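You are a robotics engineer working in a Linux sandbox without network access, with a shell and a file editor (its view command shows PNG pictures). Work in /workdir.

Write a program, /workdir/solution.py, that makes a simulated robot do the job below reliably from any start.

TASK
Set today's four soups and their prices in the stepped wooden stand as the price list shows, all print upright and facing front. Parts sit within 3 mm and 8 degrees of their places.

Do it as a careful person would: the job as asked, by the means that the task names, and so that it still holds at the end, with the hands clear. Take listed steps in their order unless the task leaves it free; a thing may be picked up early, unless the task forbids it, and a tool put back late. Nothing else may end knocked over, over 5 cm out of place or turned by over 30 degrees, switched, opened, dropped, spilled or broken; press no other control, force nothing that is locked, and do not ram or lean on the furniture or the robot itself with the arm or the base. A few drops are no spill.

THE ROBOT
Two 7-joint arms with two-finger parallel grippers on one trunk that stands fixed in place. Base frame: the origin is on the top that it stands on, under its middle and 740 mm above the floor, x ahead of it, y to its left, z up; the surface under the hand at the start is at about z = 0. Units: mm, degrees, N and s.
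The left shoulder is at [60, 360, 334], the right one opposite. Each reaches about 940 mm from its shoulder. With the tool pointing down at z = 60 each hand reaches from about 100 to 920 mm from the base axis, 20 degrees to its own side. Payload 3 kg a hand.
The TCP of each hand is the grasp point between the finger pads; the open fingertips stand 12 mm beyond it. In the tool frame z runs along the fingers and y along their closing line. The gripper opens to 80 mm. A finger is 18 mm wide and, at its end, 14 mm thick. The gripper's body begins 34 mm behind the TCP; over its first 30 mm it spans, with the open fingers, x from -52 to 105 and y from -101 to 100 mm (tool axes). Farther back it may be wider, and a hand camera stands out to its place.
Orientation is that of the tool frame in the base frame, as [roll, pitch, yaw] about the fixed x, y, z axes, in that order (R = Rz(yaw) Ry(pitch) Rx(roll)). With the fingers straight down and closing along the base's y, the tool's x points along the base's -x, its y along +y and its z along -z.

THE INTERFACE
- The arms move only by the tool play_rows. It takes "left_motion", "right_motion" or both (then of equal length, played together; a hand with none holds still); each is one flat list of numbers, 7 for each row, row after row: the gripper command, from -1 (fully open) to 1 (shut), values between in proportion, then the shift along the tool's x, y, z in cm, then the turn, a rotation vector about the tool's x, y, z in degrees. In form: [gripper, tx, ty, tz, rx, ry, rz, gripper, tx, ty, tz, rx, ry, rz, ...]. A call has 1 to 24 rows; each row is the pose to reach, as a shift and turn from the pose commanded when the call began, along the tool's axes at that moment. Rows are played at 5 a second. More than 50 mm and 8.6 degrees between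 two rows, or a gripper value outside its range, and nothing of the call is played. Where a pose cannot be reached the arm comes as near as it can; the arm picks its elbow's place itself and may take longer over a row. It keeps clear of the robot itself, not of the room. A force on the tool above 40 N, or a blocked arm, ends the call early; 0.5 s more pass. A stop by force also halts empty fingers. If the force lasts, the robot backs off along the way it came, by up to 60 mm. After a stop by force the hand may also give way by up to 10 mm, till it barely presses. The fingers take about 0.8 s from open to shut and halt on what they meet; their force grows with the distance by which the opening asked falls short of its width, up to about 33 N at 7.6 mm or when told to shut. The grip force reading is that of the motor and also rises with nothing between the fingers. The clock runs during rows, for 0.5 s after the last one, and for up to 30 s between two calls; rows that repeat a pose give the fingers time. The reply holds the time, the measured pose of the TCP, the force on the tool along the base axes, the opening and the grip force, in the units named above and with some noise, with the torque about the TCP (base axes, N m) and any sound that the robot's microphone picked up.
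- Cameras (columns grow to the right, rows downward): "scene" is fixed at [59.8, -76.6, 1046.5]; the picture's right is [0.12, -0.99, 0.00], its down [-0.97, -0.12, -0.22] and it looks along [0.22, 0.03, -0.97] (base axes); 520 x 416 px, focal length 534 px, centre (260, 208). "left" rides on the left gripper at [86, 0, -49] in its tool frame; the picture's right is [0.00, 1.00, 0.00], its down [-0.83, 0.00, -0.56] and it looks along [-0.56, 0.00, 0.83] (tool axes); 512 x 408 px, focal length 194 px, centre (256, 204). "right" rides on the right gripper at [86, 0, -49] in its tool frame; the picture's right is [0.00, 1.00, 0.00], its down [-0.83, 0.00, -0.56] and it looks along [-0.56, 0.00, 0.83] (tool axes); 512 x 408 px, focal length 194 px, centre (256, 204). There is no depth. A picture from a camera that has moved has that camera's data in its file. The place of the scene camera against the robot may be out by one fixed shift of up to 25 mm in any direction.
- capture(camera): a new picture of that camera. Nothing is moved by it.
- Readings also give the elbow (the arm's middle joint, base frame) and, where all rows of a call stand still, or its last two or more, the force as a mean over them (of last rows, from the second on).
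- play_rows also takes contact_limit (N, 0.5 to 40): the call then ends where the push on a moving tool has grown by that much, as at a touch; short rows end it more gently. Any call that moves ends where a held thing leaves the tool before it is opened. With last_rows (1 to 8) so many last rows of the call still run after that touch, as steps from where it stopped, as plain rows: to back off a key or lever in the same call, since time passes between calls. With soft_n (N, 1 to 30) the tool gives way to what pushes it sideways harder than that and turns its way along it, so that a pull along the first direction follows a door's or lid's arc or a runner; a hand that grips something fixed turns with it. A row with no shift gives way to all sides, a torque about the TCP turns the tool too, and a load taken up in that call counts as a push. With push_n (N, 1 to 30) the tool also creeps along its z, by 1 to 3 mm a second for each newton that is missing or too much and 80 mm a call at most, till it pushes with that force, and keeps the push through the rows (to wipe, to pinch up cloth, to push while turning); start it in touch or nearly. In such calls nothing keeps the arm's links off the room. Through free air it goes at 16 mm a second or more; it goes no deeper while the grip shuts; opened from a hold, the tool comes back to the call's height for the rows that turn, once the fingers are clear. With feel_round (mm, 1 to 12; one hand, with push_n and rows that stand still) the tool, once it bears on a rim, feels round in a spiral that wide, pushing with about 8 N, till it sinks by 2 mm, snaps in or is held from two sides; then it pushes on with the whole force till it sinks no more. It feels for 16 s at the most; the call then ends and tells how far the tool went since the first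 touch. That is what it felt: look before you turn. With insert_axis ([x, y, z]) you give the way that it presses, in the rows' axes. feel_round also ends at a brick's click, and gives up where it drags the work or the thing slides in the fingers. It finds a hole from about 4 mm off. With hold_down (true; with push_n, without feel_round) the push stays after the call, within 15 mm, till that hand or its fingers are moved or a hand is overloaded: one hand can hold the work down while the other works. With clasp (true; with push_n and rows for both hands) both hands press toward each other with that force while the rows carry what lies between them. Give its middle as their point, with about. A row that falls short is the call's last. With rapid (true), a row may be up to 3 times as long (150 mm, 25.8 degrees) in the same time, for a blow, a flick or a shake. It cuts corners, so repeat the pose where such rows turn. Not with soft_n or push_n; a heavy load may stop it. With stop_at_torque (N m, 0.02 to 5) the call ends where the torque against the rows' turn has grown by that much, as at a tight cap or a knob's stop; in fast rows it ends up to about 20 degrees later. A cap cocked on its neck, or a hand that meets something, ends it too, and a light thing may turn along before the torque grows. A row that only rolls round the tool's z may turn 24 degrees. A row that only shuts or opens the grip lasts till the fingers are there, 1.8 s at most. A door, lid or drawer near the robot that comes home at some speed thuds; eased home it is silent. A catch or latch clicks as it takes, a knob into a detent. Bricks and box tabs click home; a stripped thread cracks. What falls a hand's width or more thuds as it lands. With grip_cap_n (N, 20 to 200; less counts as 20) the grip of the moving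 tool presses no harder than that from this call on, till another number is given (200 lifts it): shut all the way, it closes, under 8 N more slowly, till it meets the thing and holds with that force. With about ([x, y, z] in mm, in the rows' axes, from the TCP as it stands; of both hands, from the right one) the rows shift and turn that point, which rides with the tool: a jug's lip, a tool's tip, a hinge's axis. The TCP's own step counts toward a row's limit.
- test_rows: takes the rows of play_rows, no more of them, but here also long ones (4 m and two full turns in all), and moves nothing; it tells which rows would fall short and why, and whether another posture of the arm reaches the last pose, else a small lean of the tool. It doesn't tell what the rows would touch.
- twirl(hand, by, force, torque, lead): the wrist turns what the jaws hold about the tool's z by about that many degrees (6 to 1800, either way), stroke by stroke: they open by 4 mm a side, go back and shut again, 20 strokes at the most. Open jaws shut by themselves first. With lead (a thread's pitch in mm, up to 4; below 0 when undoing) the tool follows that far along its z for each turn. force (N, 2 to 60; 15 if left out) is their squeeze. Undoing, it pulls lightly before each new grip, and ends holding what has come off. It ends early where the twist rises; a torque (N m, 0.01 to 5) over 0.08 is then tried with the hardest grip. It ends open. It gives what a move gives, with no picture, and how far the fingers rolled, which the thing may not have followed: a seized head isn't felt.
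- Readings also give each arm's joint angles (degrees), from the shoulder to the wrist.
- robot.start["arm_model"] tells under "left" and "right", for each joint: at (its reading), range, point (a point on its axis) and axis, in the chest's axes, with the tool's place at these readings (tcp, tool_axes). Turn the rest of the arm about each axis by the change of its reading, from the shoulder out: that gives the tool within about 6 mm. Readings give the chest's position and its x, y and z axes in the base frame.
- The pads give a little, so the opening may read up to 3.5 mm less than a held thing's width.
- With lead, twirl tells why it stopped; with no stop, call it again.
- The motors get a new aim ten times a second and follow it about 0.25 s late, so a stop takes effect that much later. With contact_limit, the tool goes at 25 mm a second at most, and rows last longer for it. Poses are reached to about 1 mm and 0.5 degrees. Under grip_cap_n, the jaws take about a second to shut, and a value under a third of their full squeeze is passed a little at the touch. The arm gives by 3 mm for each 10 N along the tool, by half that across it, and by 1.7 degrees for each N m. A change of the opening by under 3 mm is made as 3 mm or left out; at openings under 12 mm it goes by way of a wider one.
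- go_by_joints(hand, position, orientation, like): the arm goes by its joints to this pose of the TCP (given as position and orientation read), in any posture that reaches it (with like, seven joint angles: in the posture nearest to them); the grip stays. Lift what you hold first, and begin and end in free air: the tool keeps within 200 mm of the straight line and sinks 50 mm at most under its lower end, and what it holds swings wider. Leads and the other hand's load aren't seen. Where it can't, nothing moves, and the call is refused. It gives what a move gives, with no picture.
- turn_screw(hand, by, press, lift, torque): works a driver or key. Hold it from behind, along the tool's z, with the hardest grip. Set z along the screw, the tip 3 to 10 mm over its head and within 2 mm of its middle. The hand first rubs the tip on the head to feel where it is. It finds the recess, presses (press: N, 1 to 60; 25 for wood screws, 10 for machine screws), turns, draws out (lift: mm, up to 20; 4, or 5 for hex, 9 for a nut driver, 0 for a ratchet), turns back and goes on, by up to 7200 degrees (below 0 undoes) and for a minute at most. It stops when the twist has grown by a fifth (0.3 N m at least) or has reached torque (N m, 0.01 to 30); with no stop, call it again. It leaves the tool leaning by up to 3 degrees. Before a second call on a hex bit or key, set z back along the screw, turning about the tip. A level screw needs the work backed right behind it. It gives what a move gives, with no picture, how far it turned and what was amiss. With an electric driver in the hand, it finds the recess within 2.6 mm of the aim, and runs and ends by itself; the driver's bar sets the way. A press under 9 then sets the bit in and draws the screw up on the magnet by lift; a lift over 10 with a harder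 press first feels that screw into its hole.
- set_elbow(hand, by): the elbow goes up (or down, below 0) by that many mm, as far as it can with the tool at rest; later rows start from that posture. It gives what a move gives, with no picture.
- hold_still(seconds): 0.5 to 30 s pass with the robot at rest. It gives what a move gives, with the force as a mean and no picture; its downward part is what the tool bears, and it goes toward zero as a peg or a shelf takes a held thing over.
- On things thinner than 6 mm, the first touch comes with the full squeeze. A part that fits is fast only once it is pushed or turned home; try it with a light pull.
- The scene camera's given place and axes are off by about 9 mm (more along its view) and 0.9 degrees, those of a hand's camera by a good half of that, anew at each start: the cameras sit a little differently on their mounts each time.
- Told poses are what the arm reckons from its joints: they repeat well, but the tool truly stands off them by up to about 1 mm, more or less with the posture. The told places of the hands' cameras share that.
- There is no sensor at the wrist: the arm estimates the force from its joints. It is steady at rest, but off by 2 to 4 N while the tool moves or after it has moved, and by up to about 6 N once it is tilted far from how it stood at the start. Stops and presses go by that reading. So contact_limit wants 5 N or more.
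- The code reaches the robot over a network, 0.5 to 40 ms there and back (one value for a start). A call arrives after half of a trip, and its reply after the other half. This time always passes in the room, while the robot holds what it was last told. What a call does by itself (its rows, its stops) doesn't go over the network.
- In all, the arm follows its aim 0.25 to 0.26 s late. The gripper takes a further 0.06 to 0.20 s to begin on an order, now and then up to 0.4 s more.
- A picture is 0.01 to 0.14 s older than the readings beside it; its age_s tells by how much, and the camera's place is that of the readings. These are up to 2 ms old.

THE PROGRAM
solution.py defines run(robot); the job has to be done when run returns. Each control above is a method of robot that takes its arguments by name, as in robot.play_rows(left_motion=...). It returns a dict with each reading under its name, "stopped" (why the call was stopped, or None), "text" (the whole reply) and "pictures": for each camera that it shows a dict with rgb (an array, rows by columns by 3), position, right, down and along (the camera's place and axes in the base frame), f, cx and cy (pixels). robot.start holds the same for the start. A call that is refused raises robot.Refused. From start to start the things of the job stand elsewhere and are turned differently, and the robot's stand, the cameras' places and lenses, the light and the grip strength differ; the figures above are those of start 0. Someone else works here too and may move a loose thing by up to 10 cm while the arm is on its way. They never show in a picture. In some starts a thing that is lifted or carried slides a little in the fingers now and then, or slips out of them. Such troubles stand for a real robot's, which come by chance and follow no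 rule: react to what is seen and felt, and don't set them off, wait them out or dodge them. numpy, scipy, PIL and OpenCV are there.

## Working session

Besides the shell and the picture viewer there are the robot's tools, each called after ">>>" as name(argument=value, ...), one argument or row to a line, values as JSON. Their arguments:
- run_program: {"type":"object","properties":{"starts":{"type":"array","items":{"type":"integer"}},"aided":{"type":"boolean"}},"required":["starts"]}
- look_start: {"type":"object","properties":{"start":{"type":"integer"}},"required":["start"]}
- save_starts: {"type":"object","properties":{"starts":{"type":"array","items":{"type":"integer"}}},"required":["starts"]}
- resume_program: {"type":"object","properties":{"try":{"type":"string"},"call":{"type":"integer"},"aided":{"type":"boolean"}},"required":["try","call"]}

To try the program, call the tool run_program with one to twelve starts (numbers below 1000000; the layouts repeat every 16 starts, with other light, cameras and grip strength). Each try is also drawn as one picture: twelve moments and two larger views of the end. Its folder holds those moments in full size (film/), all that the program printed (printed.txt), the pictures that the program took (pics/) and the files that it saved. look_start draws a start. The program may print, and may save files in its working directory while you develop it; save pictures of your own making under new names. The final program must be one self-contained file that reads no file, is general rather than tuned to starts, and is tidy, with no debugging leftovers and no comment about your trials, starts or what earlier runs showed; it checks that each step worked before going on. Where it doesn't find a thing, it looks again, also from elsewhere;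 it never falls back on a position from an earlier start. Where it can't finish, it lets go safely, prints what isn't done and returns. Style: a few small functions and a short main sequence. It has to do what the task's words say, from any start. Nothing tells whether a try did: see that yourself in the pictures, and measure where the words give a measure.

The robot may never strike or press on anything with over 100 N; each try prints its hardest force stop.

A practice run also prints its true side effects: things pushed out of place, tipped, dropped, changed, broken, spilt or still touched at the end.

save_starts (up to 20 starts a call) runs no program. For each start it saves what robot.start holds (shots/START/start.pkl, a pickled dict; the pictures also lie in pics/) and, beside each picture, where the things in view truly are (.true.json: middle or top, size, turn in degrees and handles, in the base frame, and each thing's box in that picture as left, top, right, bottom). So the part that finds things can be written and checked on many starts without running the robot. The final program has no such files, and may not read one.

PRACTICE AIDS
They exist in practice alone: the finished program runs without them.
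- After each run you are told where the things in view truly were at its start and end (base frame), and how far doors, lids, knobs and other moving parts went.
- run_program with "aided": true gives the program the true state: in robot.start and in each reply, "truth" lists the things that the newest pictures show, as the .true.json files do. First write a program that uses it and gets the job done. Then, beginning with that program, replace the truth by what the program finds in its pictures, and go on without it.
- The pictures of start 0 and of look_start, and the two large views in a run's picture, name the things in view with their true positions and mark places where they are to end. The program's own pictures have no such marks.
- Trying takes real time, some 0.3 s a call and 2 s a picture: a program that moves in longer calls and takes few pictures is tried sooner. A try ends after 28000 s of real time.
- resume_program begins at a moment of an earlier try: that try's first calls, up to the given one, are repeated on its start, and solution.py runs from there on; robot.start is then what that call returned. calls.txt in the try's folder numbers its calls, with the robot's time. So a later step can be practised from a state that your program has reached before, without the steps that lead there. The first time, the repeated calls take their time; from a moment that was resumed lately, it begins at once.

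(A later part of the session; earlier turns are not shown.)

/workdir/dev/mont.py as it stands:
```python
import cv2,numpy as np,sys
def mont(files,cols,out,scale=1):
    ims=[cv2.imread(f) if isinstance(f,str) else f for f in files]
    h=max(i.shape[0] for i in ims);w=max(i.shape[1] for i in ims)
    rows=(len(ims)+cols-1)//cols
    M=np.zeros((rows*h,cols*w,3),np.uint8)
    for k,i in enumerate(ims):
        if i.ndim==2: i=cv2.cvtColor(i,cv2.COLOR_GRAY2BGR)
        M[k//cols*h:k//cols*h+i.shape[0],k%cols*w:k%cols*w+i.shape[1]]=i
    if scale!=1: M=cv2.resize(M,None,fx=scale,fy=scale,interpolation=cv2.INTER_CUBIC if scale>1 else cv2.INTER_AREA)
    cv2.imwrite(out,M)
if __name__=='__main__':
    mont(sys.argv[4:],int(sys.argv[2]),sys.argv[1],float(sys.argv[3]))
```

View /workdir/dev/a.png

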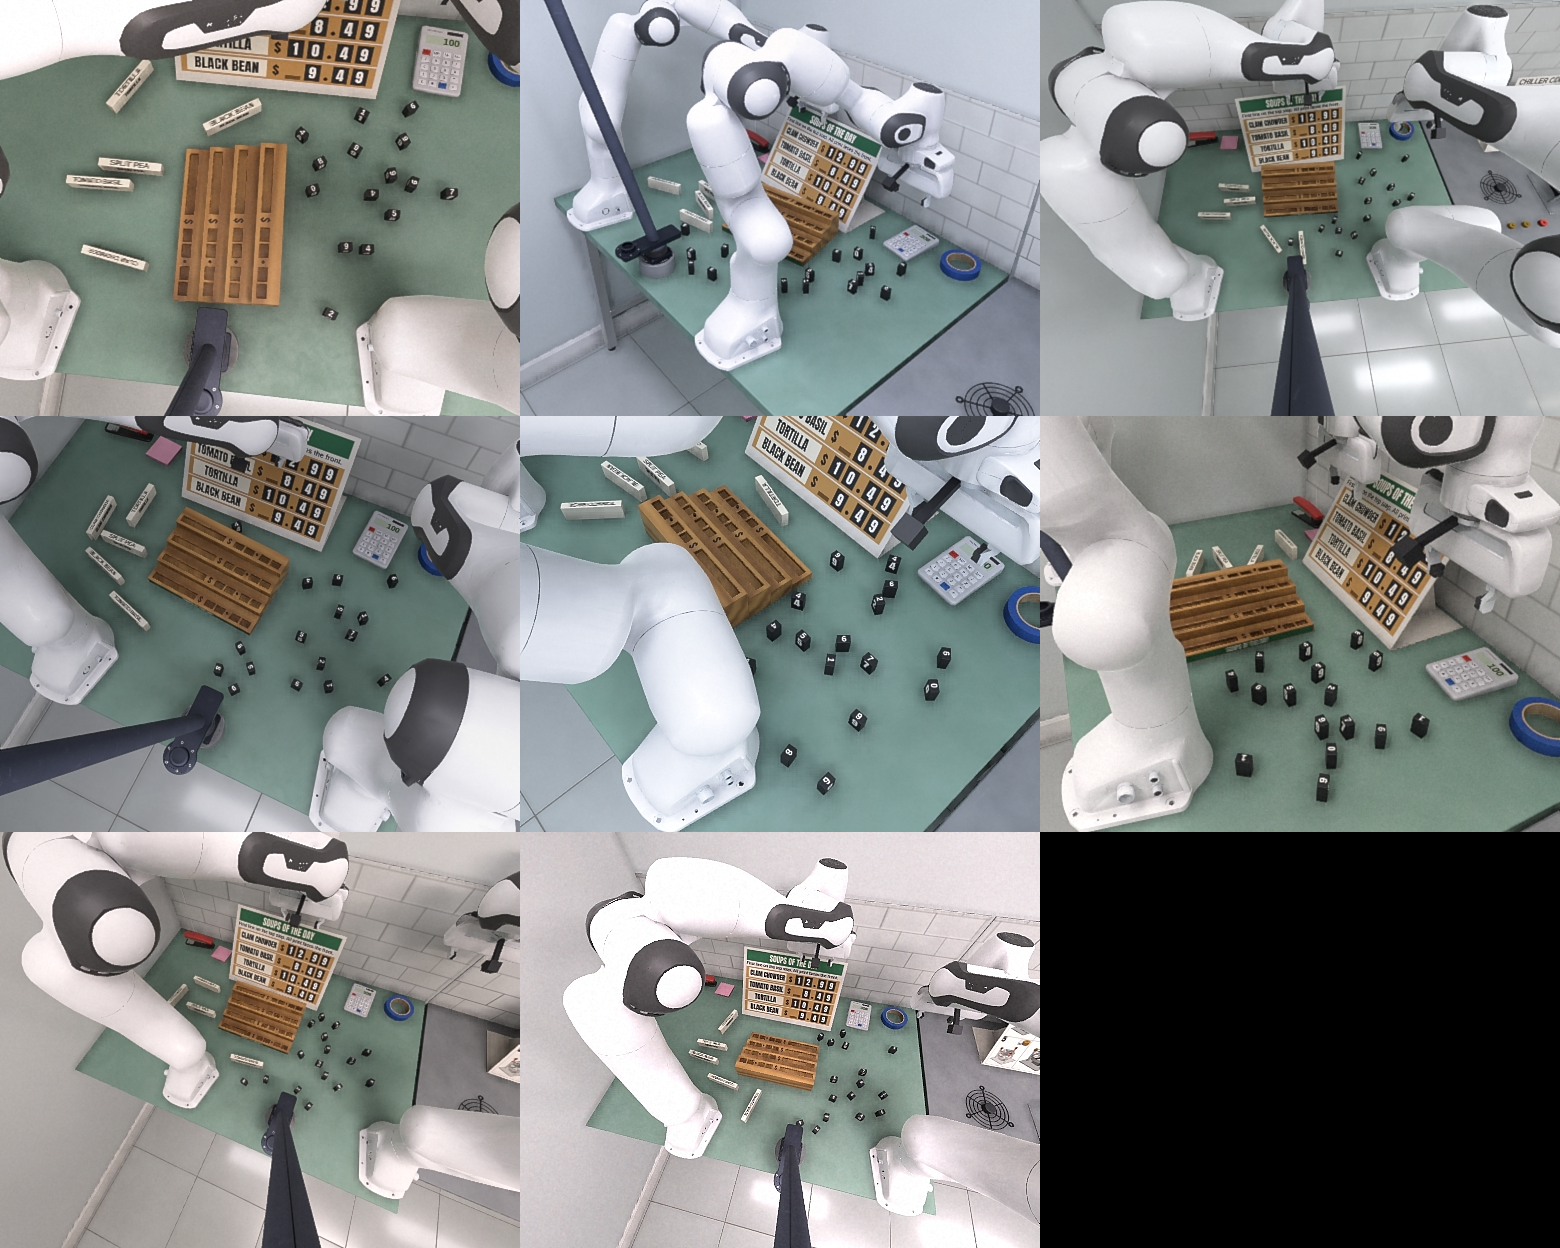

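View /workdir/dev/b.png

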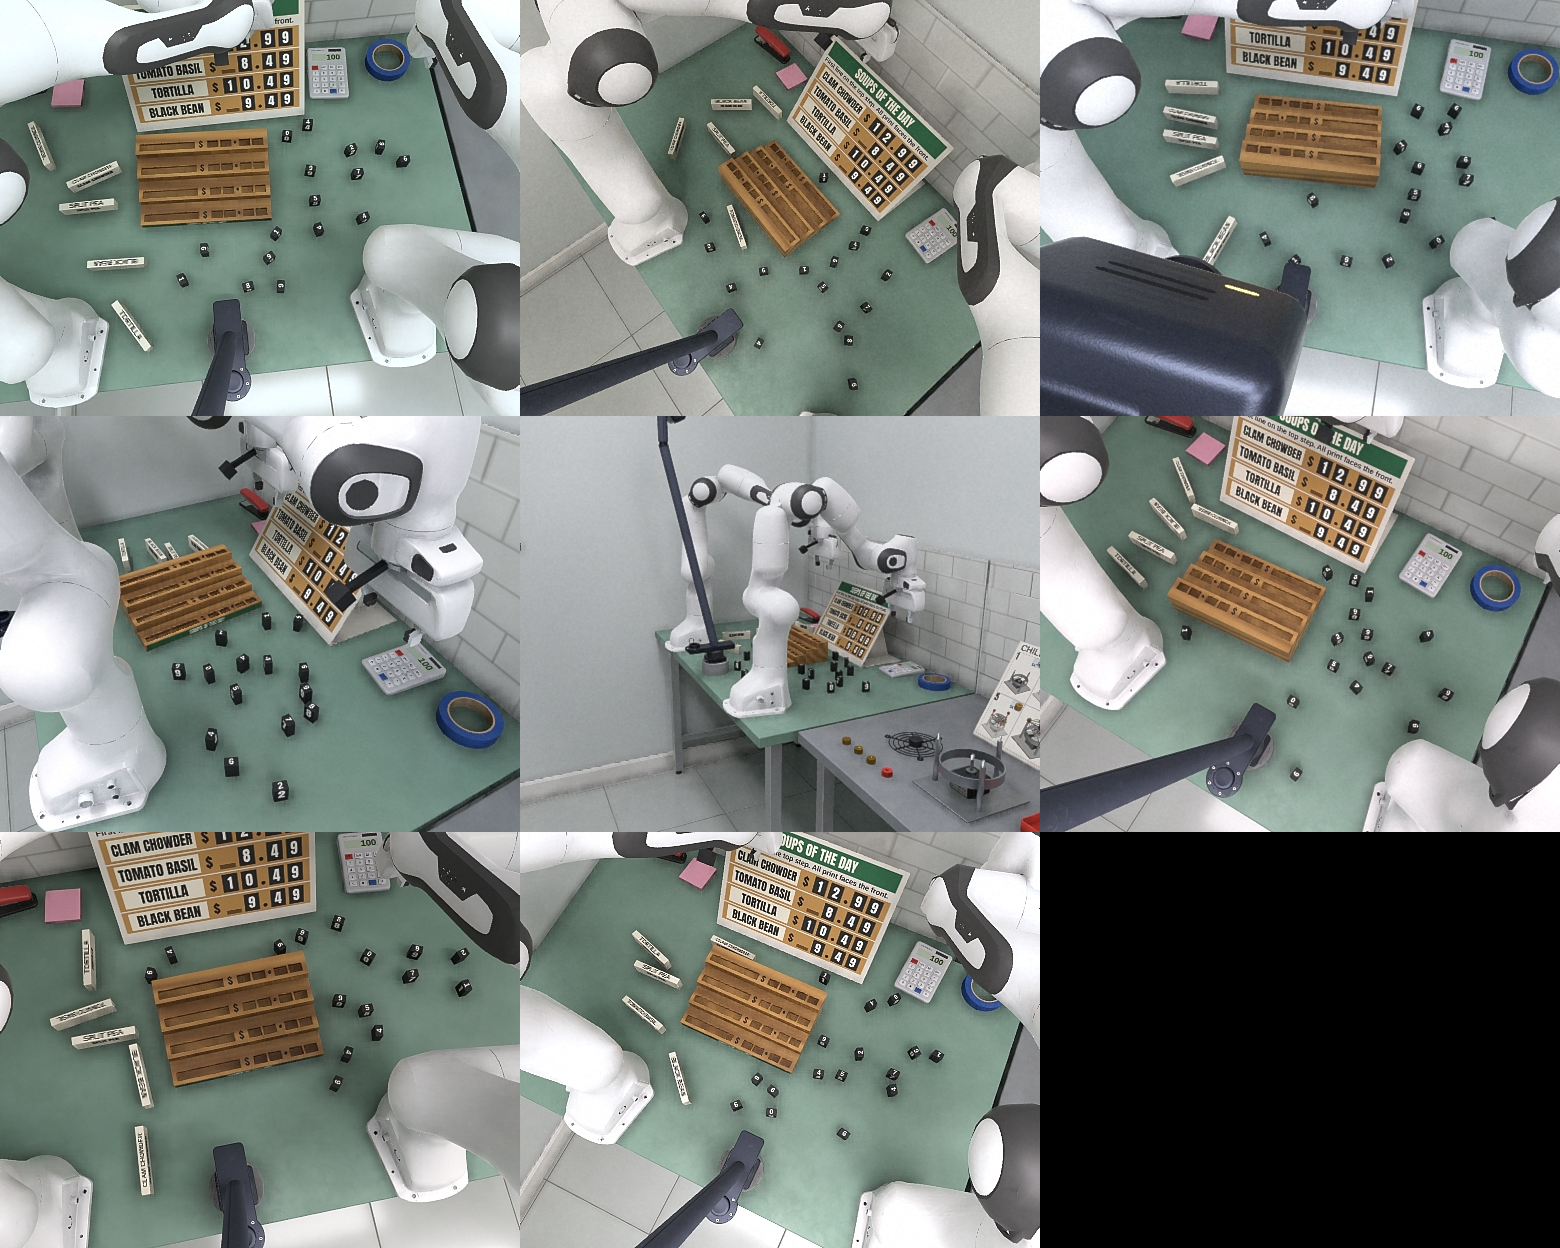

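```bash
cd /workdir; cat > dev/base.py <<'E'
import numpy as np, pickle, time
from scipy.spatial.transform import Rotation as Rot
def rot(o): return Rot.from_euler('xyz',o,degrees=True).as_matrix()
def down(yaw,pitch=0): # yaw 0: tool x along -x
    return Rot.from_euler('z',yaw,degrees=True).as_matrix()@np.diag([-1.,1,-1])@Rot.from_euler('y',pitch,degrees=True).as_matrix()
class H:
    def __init__(s,robot): s.r=robot; s.last=robot.start; s.g={'left':-1,'right':-1}; s.log=[]
    def pose(s,h): return np.array(s.last[h+'_position']),rot(s.last[h+'_orientation'])
    def rows(s,h,p,R,g=None):
        p0,R0=s.pose(h); d=R0.T@(np.array(p)-p0); rv=Rot.from_matrix(R0.T@R).as_rotvec(degrees=True)
        n=int(max(1,np.ceil(max(np.linalg.norm(d)/45,np.linalg.norm(rv)/8))))
        if g is not None: s.g[h]=g
        return [[s.g[h],*(d/10*k/n),*(rv*k/n)] for k in range(1,n+1)]
    def move(s,h,p,R,g=None,**kw):
        for _ in range(3):
            rows=s.rows(h,p,R,g); more=len(rows)>24
            t=time.time()
            s.last=s.r.play_rows(**{h+'_motion':[float(v) for r in rows[:24] for v in r]},**kw)
            print(h,np.round(p),'->',s.last[h+'_position'],s.last[h+'_orientation'],s.last[h+'_joint angles'],s.last['stopped'],s.last['time'],list(s.last.get('pictures',{})),round(time.time()-t,2))
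            if not more: break
    def cap(s,c):
        t=time.time()
        r=s.r.capture(camera=c); s.log.append({k:v for k,v in r.items()}); 
        return r
    def save(s): pickle.dump(s.log,open('log.pkl','wb'))
E
cat dev/base.py > solution.py; cat >> solution.py <<'E'
def run(robot):
    h=H(robot)
    print([m for m in dir(robot) if not m.startswith('_')])
    print(robot.start.get('truth'))
    h.move('left',[400,360,316],down(0))
    print(h.last['text'])
    print(h.last.keys())
    r=h.cap('scene'); print(r['text']); print(r.keys())
    for p,yaw,pitch in [([300,-30,250],0,0),([300,-30,250],0,-30),([300,-30,250],0,30),([240,-50,170],90,0),([240,-120,120],90,0),([300,-200,120],0,0),([380,-300,90],0,0),([450,-50,200],0,0)]:
        h.move('right',p,down(yaw,pitch)); h.cap('right')
    rows=h.rows('right',[132,-458,30],down(0))
    r=robot.test_rows(right_motion=[float(v) for r in rows for v in r]); print(r)
    h.move('left',[300,250,100],down(0)); h.cap('left')
    h.save()
E
```

```text
(no output)
```

>>> run_program(
  starts=[0],
  aided=true,
)

```text
start 0: the program ran to its end; ended at 23 s after 21 calls; force stops 0; side effects: none; picture: runs/003_start0/film.png
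truly, at the start (base frame, mm): price stand middle [237.0, -7.0, 44.0], turned -177.0 degrees; clam chowder name bar middle [150.0, 207.0, 18.0], turned 81.0 degrees; number two block middle [88.0, -213.0, 18.0], turned -111.0 degrees; number nine block middle [517.0, -345.0, 18.0], turned 124.0 degrees; number nine block middle [358.0, -356.0, 18.0], turned 164.0 degrees; tomato basil name bar middle [294.0, 262.0, 18.0], turned -88.0 degrees; number eight block middle [381.0, -169.0, 18.0], turned -57.0 degrees; number four block middle [327.0, -277.0, 18.0], turned 93.0 degrees; number nine block middle [446.0, -334.0, 18.0], turned -149.0 degrees; tortilla name bar middle [508.0, 236.0, 18.0], turned -30.0 degrees; number one block middle [493.0, -247.0, 18.0], turned -114.0 degrees; number zero block middle [324.0, -160.0, 18.0], turned -66.0 degrees; number four block middle [218.0, -274.0, 18.0], turned -86.0 degrees; number nine block middle [217.0, -232.0, 18.0], turned -82.0 degrees; black bean name bar middle [461.0, 16.0, 18.0], turned -57.0 degrees; number nine block middle [372.0, -313.0, 18.0], turned -168.0 degrees
truly, at the end (base frame, mm): price stand middle [237.0, -7.0, 44.0], turned -177.0 degrees; clam chowder name bar middle [150.0, 207.0, 18.0], turned 81.0 degrees; number two block middle [88.0, -213.0, 18.0], turned -111.0 degrees; number nine block middle [517.0, -345.0, 18.0], turned 124.0 degrees; number nine block middle [358.0, -356.0, 18.0], turned 164.0 degrees; tomato basil name bar middle [294.0, 262.0, 18.0], turned -88.0 degrees; number eight block middle [381.0, -169.0, 18.0], turned -57.0 degrees; number four block middle [327.0, -277.0, 18.0], turned 93.0 degrees; number nine block middle [446.0, -334.0, 18.0], turned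 -149.0 degrees; tortilla name bar middle [508.0, 236.0, 18.0], turned -30.0 degrees; number one block middle [493.0, -247.0, 18.0], turned -114.0 degrees; number zero block middle [324.0, -160.0, 18.0], turned -66.0 degrees; number four block middle [218.0, -274.0, 18.0], turned -86.0 degrees; number nine block middle [217.0, -232.0, 18.0], turned -82.0 degrees; black bean name bar middle [461.0, 16.0, 18.0], turned -57.0 degrees; number nine block middle [372.0, -313.0, 18.0], turned -168.0 degrees
 reaches the last pose from here)', 'truth': [{'name': 'price stand', 'centre': [237.0, -7.0, 44.0], 'size': [302.0, 200.0, 88.0], 'yaw': -177.0, 'tilt': 0, 'foot_top_z': [0.0, 88.0]}, {'name': 'clam chowder name bar', 'centre': [150.0, 207.0, 18.0], 'size': [125.0, 16.0, 36.0], 'yaw': 81.0, 'tilt': 0, 'foot_top_z': [0.0, 36.0]}, {'name': 'number two block', 'centre': [88.0, -213.0, 18.0], 'size': [24.0, 16.0, 36.0], 'yaw': -111.0, 'tilt': 0, 'foot_top_z': [0.0, 36.0]}, {'name': 'number nine block', 'centre': [517.0, -345.0, 18.0], 'size': [24.0, 16.0, 36.0], 'yaw': 124.0, 'tilt': 0, 'foot_top_z': [0.0, 36.0]}, {'name': 'number nine block', 'centre': [358.0, -356.0, 18.0], 'size': [24.0, 16.0, 36.0], 'yaw': 164.0, 'tilt': 0, 'foot_top_z': [0.0, 36.0]}, {'name': 'tomato basil name bar', 'centre': [294.0, 262.0, 18.0], 'size': [125.0, 16.0, 36.0], 'yaw': -88.0, 'tilt': 0, 'foot_top_z': [0.0, 36.0]}, {'name': 'number eight block', 'centre': [381.0, -169.0, 18.0], 'size': [24.0, 16.0, 36.0], 'yaw': -57.0, 'tilt': 0, 'foot_top_z': [0.0, 36.0]}, {'name': 'number four block', 'centre': [327.0, -277.0, 18.0], 'size': [24.0, 16.0, 36.0], 'yaw': 93.0, 'tilt': 0, 'foot_top_z': [0.0, 36.0]}, {'name': 'number nine block', 'centre': [446.0, -334.0, 18.0], 'size': [24.0, 16.0, 36.0], 'yaw':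 -149.0, 'tilt': 0, 'foot_top_z': [0.0, 36.0]}, {'name': 'tortilla name bar', 'centre': [508.0, 236.0, 18.0], 'size': [125.0, 16.0, 36.0], 'yaw': -30.0, 'tilt': 0, 'foot_top_z': [0.0, 36.0]}, {'name': 'number one block', 'centre': [493.0, -247.0, 18.0], 'size': [24.0, 16.0, 36.0], 'yaw': -114.0, 'tilt': 0, 'foot_top_z': [0.0, 36.0]}, {'name': 'number zero block', 'centre': [324.0, -160.0, 18.0], 'size': [24.0, 16.0, 36.0], 'yaw': -66.0, 'tilt': 0, 'foot_top_z': [0.0, 36.0]}, {'name': 'number four block', 'centre': [218.0, -274.0, 18.0], 'size': [24.0, 16.0, 36.0], 'yaw': -86.0, 'tilt': 0, 'foot_top_z': [0.0, 36.0]}, {'name': 'number nine block', 'centre': [217.0, -232.0, 18.0], 'size': [24.0, 16.0, 36.0], 'yaw': -82.0, 'tilt': 0, 'foot_top_z': [0.0, 36.0]}, {'name': 'black bean name bar', 'centre': [461.0, 16.0, 18.0], 'size': [125.0, 16.0, 36.0], 'yaw': -57.0, 'tilt': 0, 'foot_top_z': [0.0, 36.0]}, {'name': 'number nine block', 'centre': [372.0, -313.0, 18.0], 'size': [24.0, 16.0, 36.0], 'yaw': -168.0, 'tilt': 0, 'foot_top_z': [0.0, 36.0]}], 'pictures': {}}
left [300 250 100] -> [300.2, 250.6, 99.7] [180.0, 0.0, -179.9] [-34.9, -52.4, 88.0, 172.7, 82.5, 53.0, -25.6] None 23.4 [] 1.89
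```

```bash
cd /workdir; ls -R runs/003_start0; cut -c1-600 runs/003_start0/printed.txt; cat runs/003_start0/calls.txt | cut -c1-200
```

```text
runs/003_start0:
calls.txt
film
film.png
log.pkl
pics
printed.txt
solution.py

runs/003_start0/film:
00_0s.png
01_0s.png
02_3s.png
03_3s.png
04_9s.png
05_9s.png
06_16s.png
07_16s.png
08_23s.png
09_23s.png
10_23s.png
11_23s.png

runs/003_start0/pics:
000_left.json
000_left.png
000_right.json
000_right.png
000_scene.json
000_scene.png
002_scene.json
002_scene.png
004_right.json
004_right.png
006_right.json
006_right.png
009_right.json
009_right.png
011_right.json
011_right.png
013_right.json
013_right.png
016_right.json
016_right.png
018_right.json
018_right.png
020_right.json
020_right.png
024_left.json
024_left.png
['Refused', 'start']
[{'name': 'price stand', 'centre': [237.0, -7.0, 44.0], 'size': [302.0, 200.0, 88.0], 'yaw': -177.0, 'tilt': 0, 'foot_top_z': [0.0, 88.0]}, {'name': 'clam chowder name bar', 'centre': [150.0, 207.0, 18.0], 'size': [125.0, 16.0, 36.0], 'yaw': 81.0, 'tilt': 0, 'foot_top_z': [0.0, 36.0]}, {'name': 'number two block', 'centre': [88.0, -213.0, 18.0], 'size': [24.0, 16.0, 36.0], 'yaw': -111.0, 'tilt': 0, 'foot_top_z': [0.0, 36.0]}, {'name': 'number nine block', 'centre': [517.0, -345.0, 18.0], 'size': [24.0, 16.0, 36.0], 'yaw': 124.0, 'tilt': 0, 'foot_top_z': [0.0, 36.0]}, {'name': 'number nine bloc
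left [400 360 316] -> [399.6, 359.7, 316.1] [-179.8, 0.0, -179.9] [17.2, -38.5, -16.3, 155.6, -11.2, 62.2, 9.6] None 2.9 [] 1.44
time: 2.9
left_position: [399.6, 359.7, 316.1]
left_orientation: [-179.8, 0.0, -179.9]
left_wrist_force: [-0.2, -2.1, 1.0]
left_ft_torque: [0.07, -0.31, -0.11]
left_opening: 80.0
left_grip_force: 0.1
left_joint angles: [17.2, -38.5, -16.3, 155.6, -11.2, 62.2, 9.6]
left_elbow: [-61.9, 422.0, 630.9]
right_position: [573.3, -359.5, 316.0]
right_orientation: [-180.0, 0.0, -180.0]
right_wrist_force: [0.7, -0.1, 0.0]
right_ft_torque: [0.01, 0.12, 0.01]
right_opening: 80.0
right_grip_force: 0.0
right_joint angles: [0.3, -4.8, -0.2, 126.7, 0.0, 58.1, 0.0]
right_elbow: [116.0, -360.1, 656.0]
left joints allow a turn about the tool's z of: [260.0, -170.0]
chest position: [-0.0, 0.1, 333.8]
chest axes: [[1.0, 0.0002, 0.0], [-0.0002, 1.0, 0.0], [0.0, 0.0, 1.0]]
dict_keys(['stopped', 'text', 'time', 'left_position', 'left_orientation', 'left_wrist_force', 'left_ft_torque', 'left_opening', 'left_grip_force', 'left_joint angles', 'left_elbow', 'right_position', 'right_orientation', 'right_wrist_force', 'right_ft_torque', 'right_opening', 'right_grip_force', 'right_joint angles', 'right_elbow', "left joints allow a turn about the tool's z of", 'chest position', 'chest axes', 'truth', 'pictures'])
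taken
dict_keys(['stopped', 'text', 'taken', 'truth', 'pictures'])
right [300 -30 250] -> [299.1, -30.4, 250.0] [-179.9, 0.1, -180.0] [23.3, -20.3, 31.2, 150.5, 13.9, 47.9, 43.5] None 5.7 [] 1.25
right [300 -30 250] -> [301.0, -29.7, 249.3] [-179.9, 30.0, -179.8] [13.5, -32.7, 50.8, 161.7, -3.8, 25.6, 65.7] None 7.0 [] 0.65
right [300 -30 250] -> [300.1, -29.8, 250.3] [179.7, -30.3, -179.9] [23.4, -5.5, 21.2, 136.2, 23.9, 73.2, 32.2] None 9.2 [] 1.08
right [240 -50 170] -> [239.7, -51.3, 170.0] [-179.6, -0.3, -89.9] [37.6, -16.3, 25.0, 163.2, 11.9, 32.3, -38.5] None 12.3 [] 1.5
right [ 240 -120  120] -> [239.9, -119.4, 119.9] [179.8, 0.2, -90.0] [37.6, -14.3, 20.2, 173.7, 15.1, 20.3, -46.9] None 13.5 [] 0.57
right [ 300 -200  120] -> [299.5, -200.1, 120.5] [-180.0, -0.1, 179.6] [-6.3, -21.9, 53.8, 173.6, 43.1, 26.2, 5.8] None 16.5 [] 1.48
right [ 380 -300   90] -> [380.5, -299.3, 89.4] [179.8, -0.1, 180.0] [-37.8, -2.7, 51.3, 168.8, 10.3, 13.1, 3.5] None 17.6 [] 0.62
right [450 -50 200] -> [448.9, -49.6, 199.6] [-179.6, 0.2, -179.8] [-29.7, 7.8, 68.1, 136.5, -11.6, 41.2, 46.8] None 19.6 [] 1.12
{'stopped': None, 'text': 'right hand would fall short: row 7, 8, 9, 10, 11, 12, 13 (row 7: joint 4 at its end (1 is at the shoulder); short by 29.0 mm and 0.0 degrees; no clear posture reaches the last pose from here)', 'right hand would fall short': 'row 7, 8, 9, 10, 11, 12, 13 (row 7: joint 4 at its end (1 is at the shoulder); short by 29.0 mm and 0.0 degrees; no clear posture reaches the last pose from here)', 'truth': [{'name': 'price stand', 'centre': [237.0, -7.0, 44.0], 'size': [302.0, 200.0, 88.0], 'yaw': -177.0, 'tilt': 0, 'foot_top_z': [0.0, 88.0]}, {'name': 'clam chowder name bar',
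left [300 250 100] -> [300.2, 250.6, 99.7] [180.0, 0.0, -179.9] [-34.9, -52.4, 88.0, 172.7, 82.5, 53.0, -25.6] None 23.4 [] 1.89
1 2.9 s play_rows
2 3.0 s capture
3 5.7 s play_rows
4 5.7 s capture
5 7.0 s play_rows
6 7.1 s capture
7 9.2 s play_rows
8 9.3 s capture
9 12.3 s play_rows
10 12.4 s capture
11 13.5 s play_rows
12 13.5 s capture
13 16.5 s play_rows
14 16.5 s capture
15 17.6 s play_rows
16 17.7 s capture
17 19.6 s play_rows
18 19.7 s capture
19 19.7 s test_rows
20 23.4 s play_rows
21 23.4 s capture
```

```bash
cd /workdir; P=runs/003_start0/pics; python3 dev/mont.py dev/a.png 3 1 $P/0{04,06,09,11,13,16,18,20}_right.png $P/024_left.png;  python3 dev/mont.py dev/b.png 1 2.5 $P/013_right.png
```

```text
(no output)
```

View /workdir/dev/a.png

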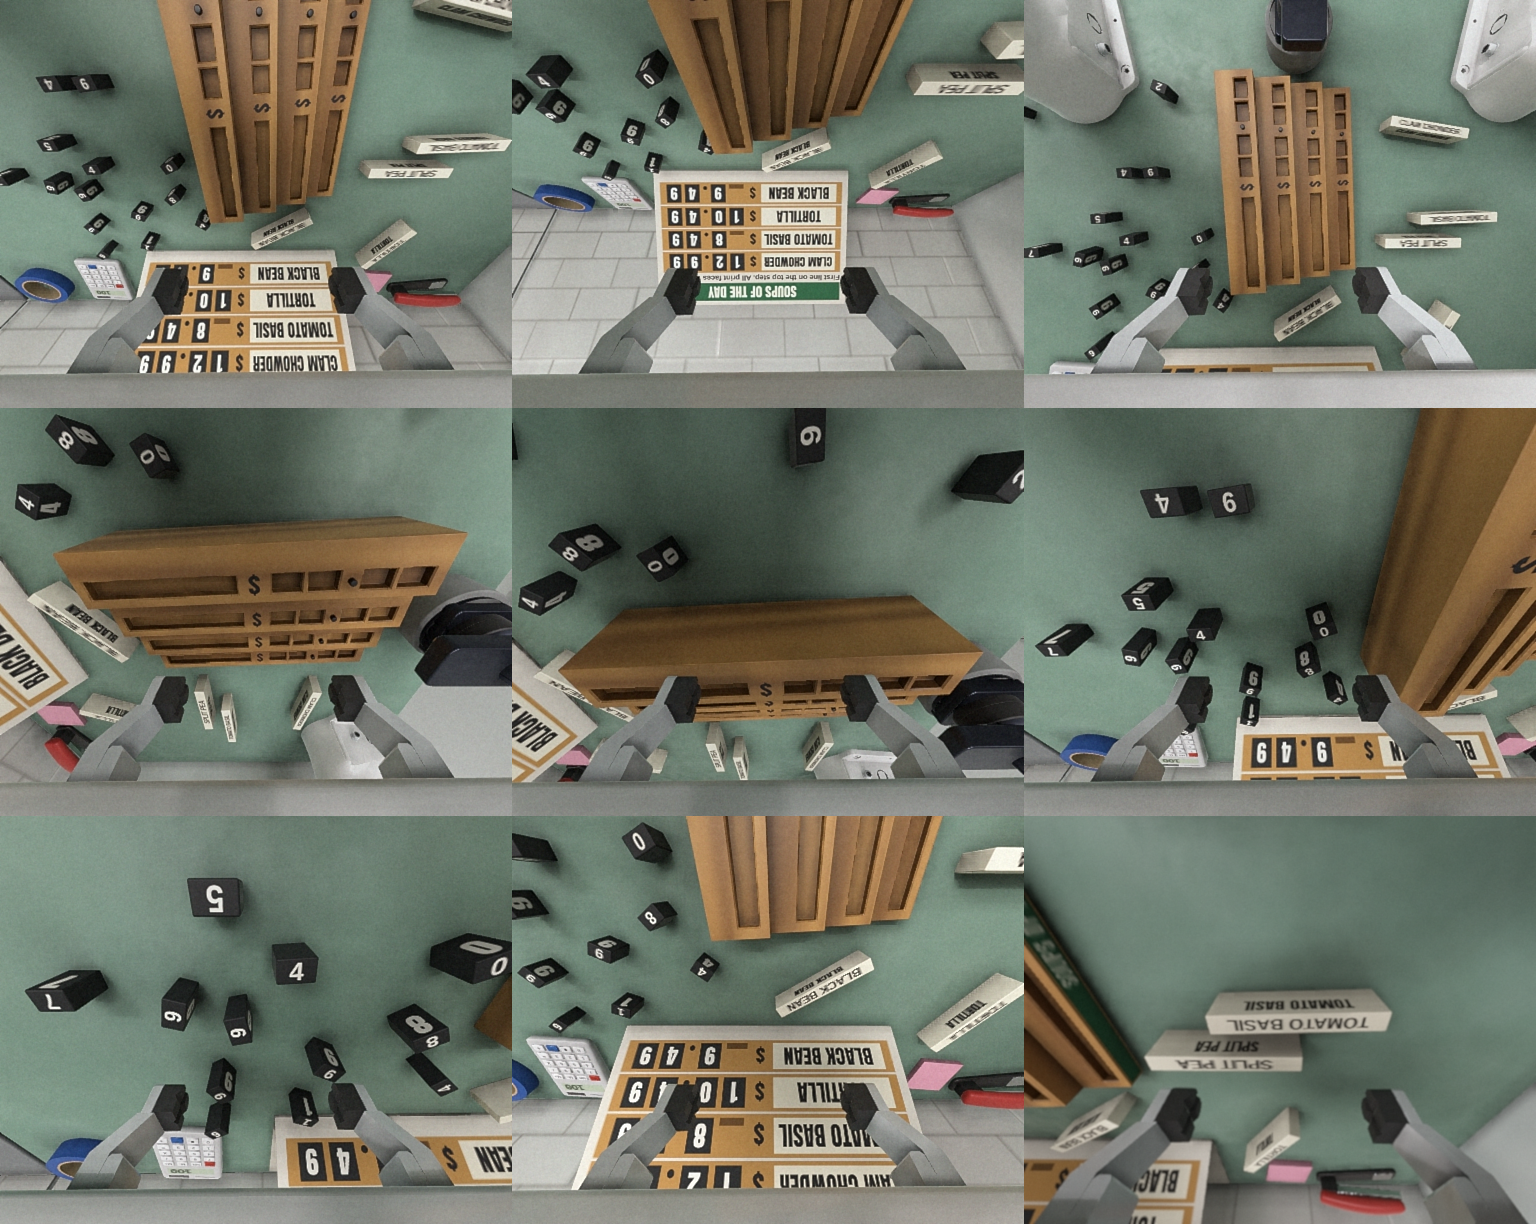

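View /workdir/runs/003_start0/film.png

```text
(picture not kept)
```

```bash
cd /workdir; cat > dev/v.py <<'E'
import numpy as np,cv2,pickle,json,sys
sys.path.insert(0,'/workdir/dev')
from mont import mont
from scipy.spatial.transform import Rotation as Rot
def Rz(a): return Rot.from_euler('z',a,degrees=True).as_matrix()
def cam(p): return np.array(p['position'],float),np.array([p['right'],p['down'],p['along']],float).T
def proj(p,X):
    c,R=cam(p); q=(X-c)@R
    return np.stack([p['cx']+p['f']*q[...,0]/q[...,2],p['cy']+p['f']*q[...,1]/q[...,2]],-1)
def rect(p,o,u,v,w,h,s):
    a,b=np.meshgrid((np.arange(int(w*s))+.5)/s-w/2,(np.arange(int(h*s))+.5)/s-h/2)
    X=np.array(o)+a[...,None]*np.array(u)+b[...,None]*np.array(v)
    m=(proj(p,X)-.5).astype(np.float32)
    return cv2.remap(p['rgb'][...,::-1].copy(),m[...,0],m[...,1],cv2.INTER_CUBIC)
E
python3 - <<'E'
import sys; sys.path.insert(0,'dev')
from v import *
L=pickle.load(open('runs/003_start0/log.pkl','rb'))
print(L[1]['pictures']['right'].keys(), L[1]['taken'])
P=[list(l['pictures'].values())[0] for l in L]
cv2.imwrite('dev/a.png',cv2.resize(P[3]['rgb'][40:320,160:360,::-1],None,fx=4,fy=4,interpolation=cv2.INTER_CUBIC))
cv2.imwrite('dev/b.png',cv2.resize(P[4]['rgb'][90:300,40:480,::-1],None,fx=3.5,fy=3.5,interpolation=cv2.INTER_CUBIC))
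E
```

```text
dict_keys(['position', 'right', 'down', 'along', 'f', 'cx', 'cy', 'age_s', 'rgb']) 
```

View /workdir/dev/a.png

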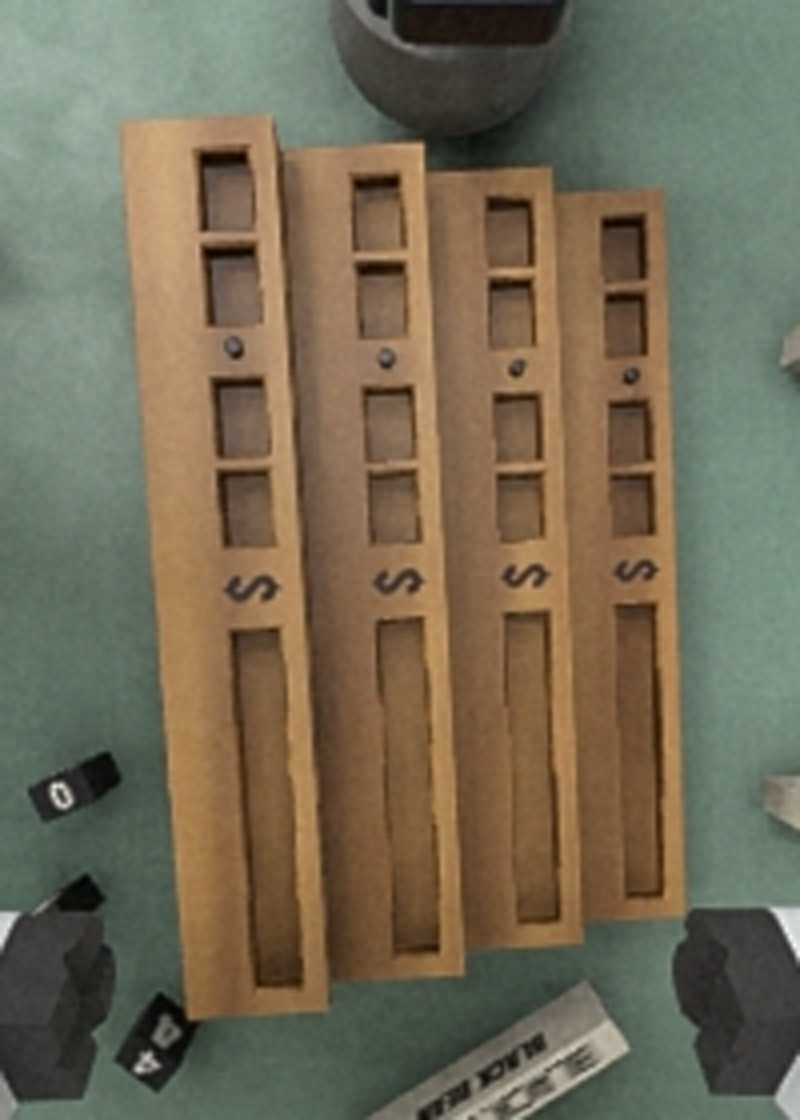

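View /workdir/dev/b.png

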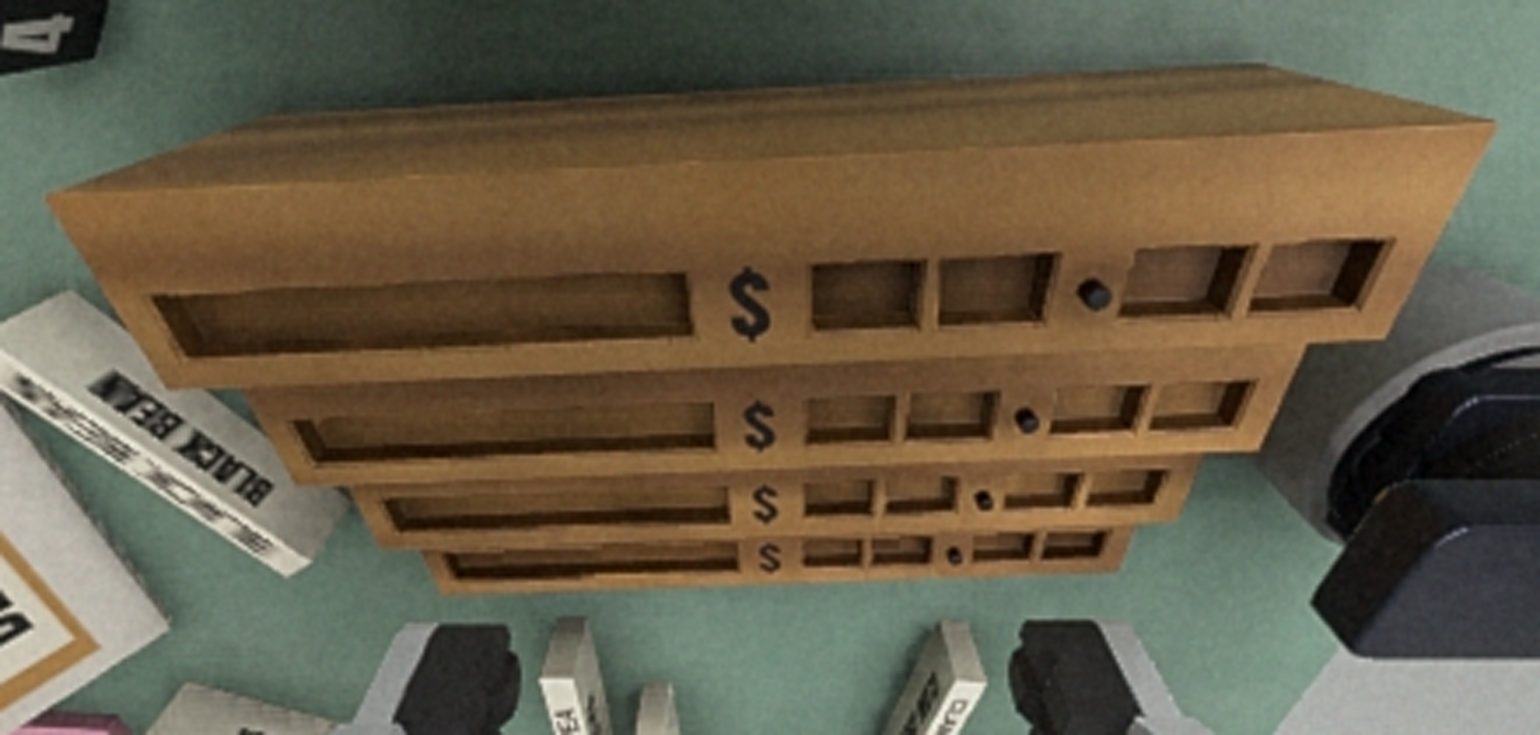

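>>> run_program(
  starts=[0],
)

```text
start 0: the program ran to its end; ended at 30 s after 30 calls; force stops 2, the hardest at 53 N; side effects: none; picture: runs/004_start0/film.png
truly, at the start (base frame, mm): price stand middle [237.0, -7.0, 44.0], turned -177.0 degrees; clam chowder name bar middle [150.0, 207.0, 18.0], turned 81.0 degrees; number two block middle [88.0, -213.0, 18.0], turned -111.0 degrees; number nine block middle [517.0, -345.0, 18.0], turned 124.0 degrees; number nine block middle [358.0, -356.0, 18.0], turned 164.0 degrees; tomato basil name bar middle [294.0, 262.0, 18.0], turned -88.0 degrees; number eight block middle [381.0, -169.0, 18.0], turned -57.0 degrees; number four block middle [327.0, -277.0, 18.0], turned 93.0 degrees; number nine block middle [446.0, -334.0, 18.0], turned -149.0 degrees; tortilla name bar middle [508.0, 236.0, 18.0], turned -30.0 degrees; number one block middle [493.0, -247.0, 18.0], turned -114.0 degrees; number zero block middle [324.0, -160.0, 18.0], turned -66.0 degrees; number four block middle [218.0, -274.0, 18.0], turned -86.0 degrees; number nine block middle [217.0, -232.0, 18.0], turned -82.0 degrees; black bean name bar middle [461.0, 16.0, 18.0], turned -57.0 degrees; number nine block middle [372.0, -313.0, 18.0], turned -168.0 degrees
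truly, at the end (base frame, mm): price stand middle [237.0, -7.0, 44.0], turned -177.0 degrees; clam chowder name bar middle [150.0, 207.0, 18.0], turned 81.0 degrees; number two block middle [88.0, -213.0, 18.0], turned -111.0 degrees; number nine block middle [358.0, -356.0, 18.0], turned 164.0 degrees; tomato basil name bar middle [294.0, 262.0, 18.0], turned -88.0 degrees; number eight block middle [381.0, -169.0, 18.0], turned -57.0 degrees; number four block middle [327.0, -277.0, 18.0], turned 93.0 degrees; tortilla name bar middle [508.0, 236.0, 18.0], turned -30.0 degrees; number zero block middle [324.0, -160.0, 18.0], turned -66.0 degrees; number four block middle [218.0, -274.0, 18.0], turned -86.0 degrees; number nine block middle [217.0, -232.0, 18.0], turned -82.0 degrees; black bean name bar middle [461.0, 16.0, 18.0], turned -57.0 degrees; number nine block middle [372.0, -313.0, 18.0], turned -168.0 degrees; number four block middle [438.0, -129.0, 18.0], turned -130.0 degrees; price list middle [635.0, -65.0, 133.0], turned -90.0 degrees; split pea name bar middle [335.0, 205.0, 18.0], turned -90.0 degrees
ion: [-180.0, 0.0, -180.0]
right_wrist_force: [-0.1, -0.3, 0.2]
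right_ft_torque: [0.03, 0.0, 0.02]
right_opening: 80.0
right_grip_force: 0.0
right_joint angles: [0.2, -4.8, -0.2, 126.7, 0.0, 58.1, 0.0]
right_elbow: [116.0, -360.1, 656.0]
chest position: [-0.1, 0.1, 333.8]
chest axes: [[1.0, 0.0002, 0.0], [-0.0002, 1.0, 0.0], [0.0, 0.0, 1.0]]
go right [475. -20. 302.] [474.8, -19.7, 302.0] [27.9, -4.5, 13.2, 131.4, -11.4, 43.4, 48.8] None 4.4 0.98
go right [525. -40. 240.] [524.7, -40.0, 239.9] [36.4, 3.9, -1.5, 133.9, -14.8, 26.4, 35.3] None 5.7 0.61
go right [ 579. -233.  261.] [578.3, -232.4, 261.0] [16.9, 0.1, -9.3, 132.8, 42.6, 45.2, -101.6] None 9.7 1.84
go right [ 400 -330  316] [400.4, -330.4, 315.7] [-45.9, -52.3, 45.7, 153.2, 36.1, 72.7, -25.8] None 12.2 1.17
go left [380  40 260] [380.3, 39.5, 259.7] [7.4, -13.3, 37.4, 142.0, 10.4, 49.0, 37.3] None 14.0 0.91
go right [ 380. -115.  359.] [379.9, -115.4, 359.3] [24.5, -35.3, -0.6, 156.4, 56.7, 52.6, -99.9] None 16.8 1.32
go right [ 380. -121.  334.] [379.9, -120.7, 333.7] [17.7, -32.6, 2.2, 159.4, 71.0, 56.8, -114.9] None 17.9 0.53
left [380  40 260] -> [379.6, 40.2, 259.9] [179.7, -0.2, -135.1] [1.9, -14.4, 42.6, 141.8, 12.9, 49.9, 80.2] None 19.7 [] 0.84
left [380  40 260] -> [379.6, 40.0, 260.2] [-179.9, -0.2, -90.1] [-14.1, -20.3, 58.3, 141.5, 22.3, 51.5, 118.2] None 21.6 [] 0.87
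left [380 -50 270] -> [381.1, -49.9, 269.6] [180.0, 0.1, -90.0] [-40.3, -27.6, 87.5, 127.0, 32.7, 59.0, 118.4] None 22.9 [] 0.64
left [380 -50 270] -> [379.0, -50.3, 270.1] [179.9, 0.2, -90.0] [-40.1, -29.3, 87.0, 126.9, 34.3, 59.9, 117.5] None 24.1 [] 0.57
left [380 -50 270] -> [380.7, -49.7, 270.1] [180.0, -0.3, -90.0] [-40.4, -30.4, 86.8, 126.9, 35.9, 60.2, 116.2] None 25.0 [] 0.36
left [380 -50 270] -> [379.5, -50.3, 270.1] [180.0, 0.2, -90.0] [-40.7, -32.4, 86.8, 126.5, 37.4, 61.6, 115.3] None 25.7 [] 0.36
left [380  40 270] -> [385.6, -12.1, 272.6] [178.1, -0.7, -122.4] [-35.5, -26.4, 79.8, 130.7, 31.5, 60.3, 82.9] stopped in row 6 (left hand): the force on the tool passed its limit at 49 N (the readings are from after the stop) (hand on the other arm); the commanded pose is now the measured one 27.5 [] 0.84
left [380 -30 270] -> [398.0, -21.3, 272.6] [178.8, -3.9, -156.1] [-39.5, -14.5, 84.6, 128.1, 20.9, 57.8, 56.5] stopped in row 8 (right hand): the force on the tool passed its limit at 53 N (the readings are from after the stop) (hand on the other arm); the commanded pose is now the measured one 29.5 [] 0.96
```

```bash
cd /workdir; python3 - <<'E'
import sys; sys.path.insert(0,'dev')
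from v import *
L=pickle.load(open('runs/004_start0/log.pkl','rb'))
mont([p['rgb'][::-1,::-1,::-1] if p['name']=='right' else p['rgb'][...,::-1] for p in L[:12]],4,'dev/a.png')
E
```

```text
(no output)
```

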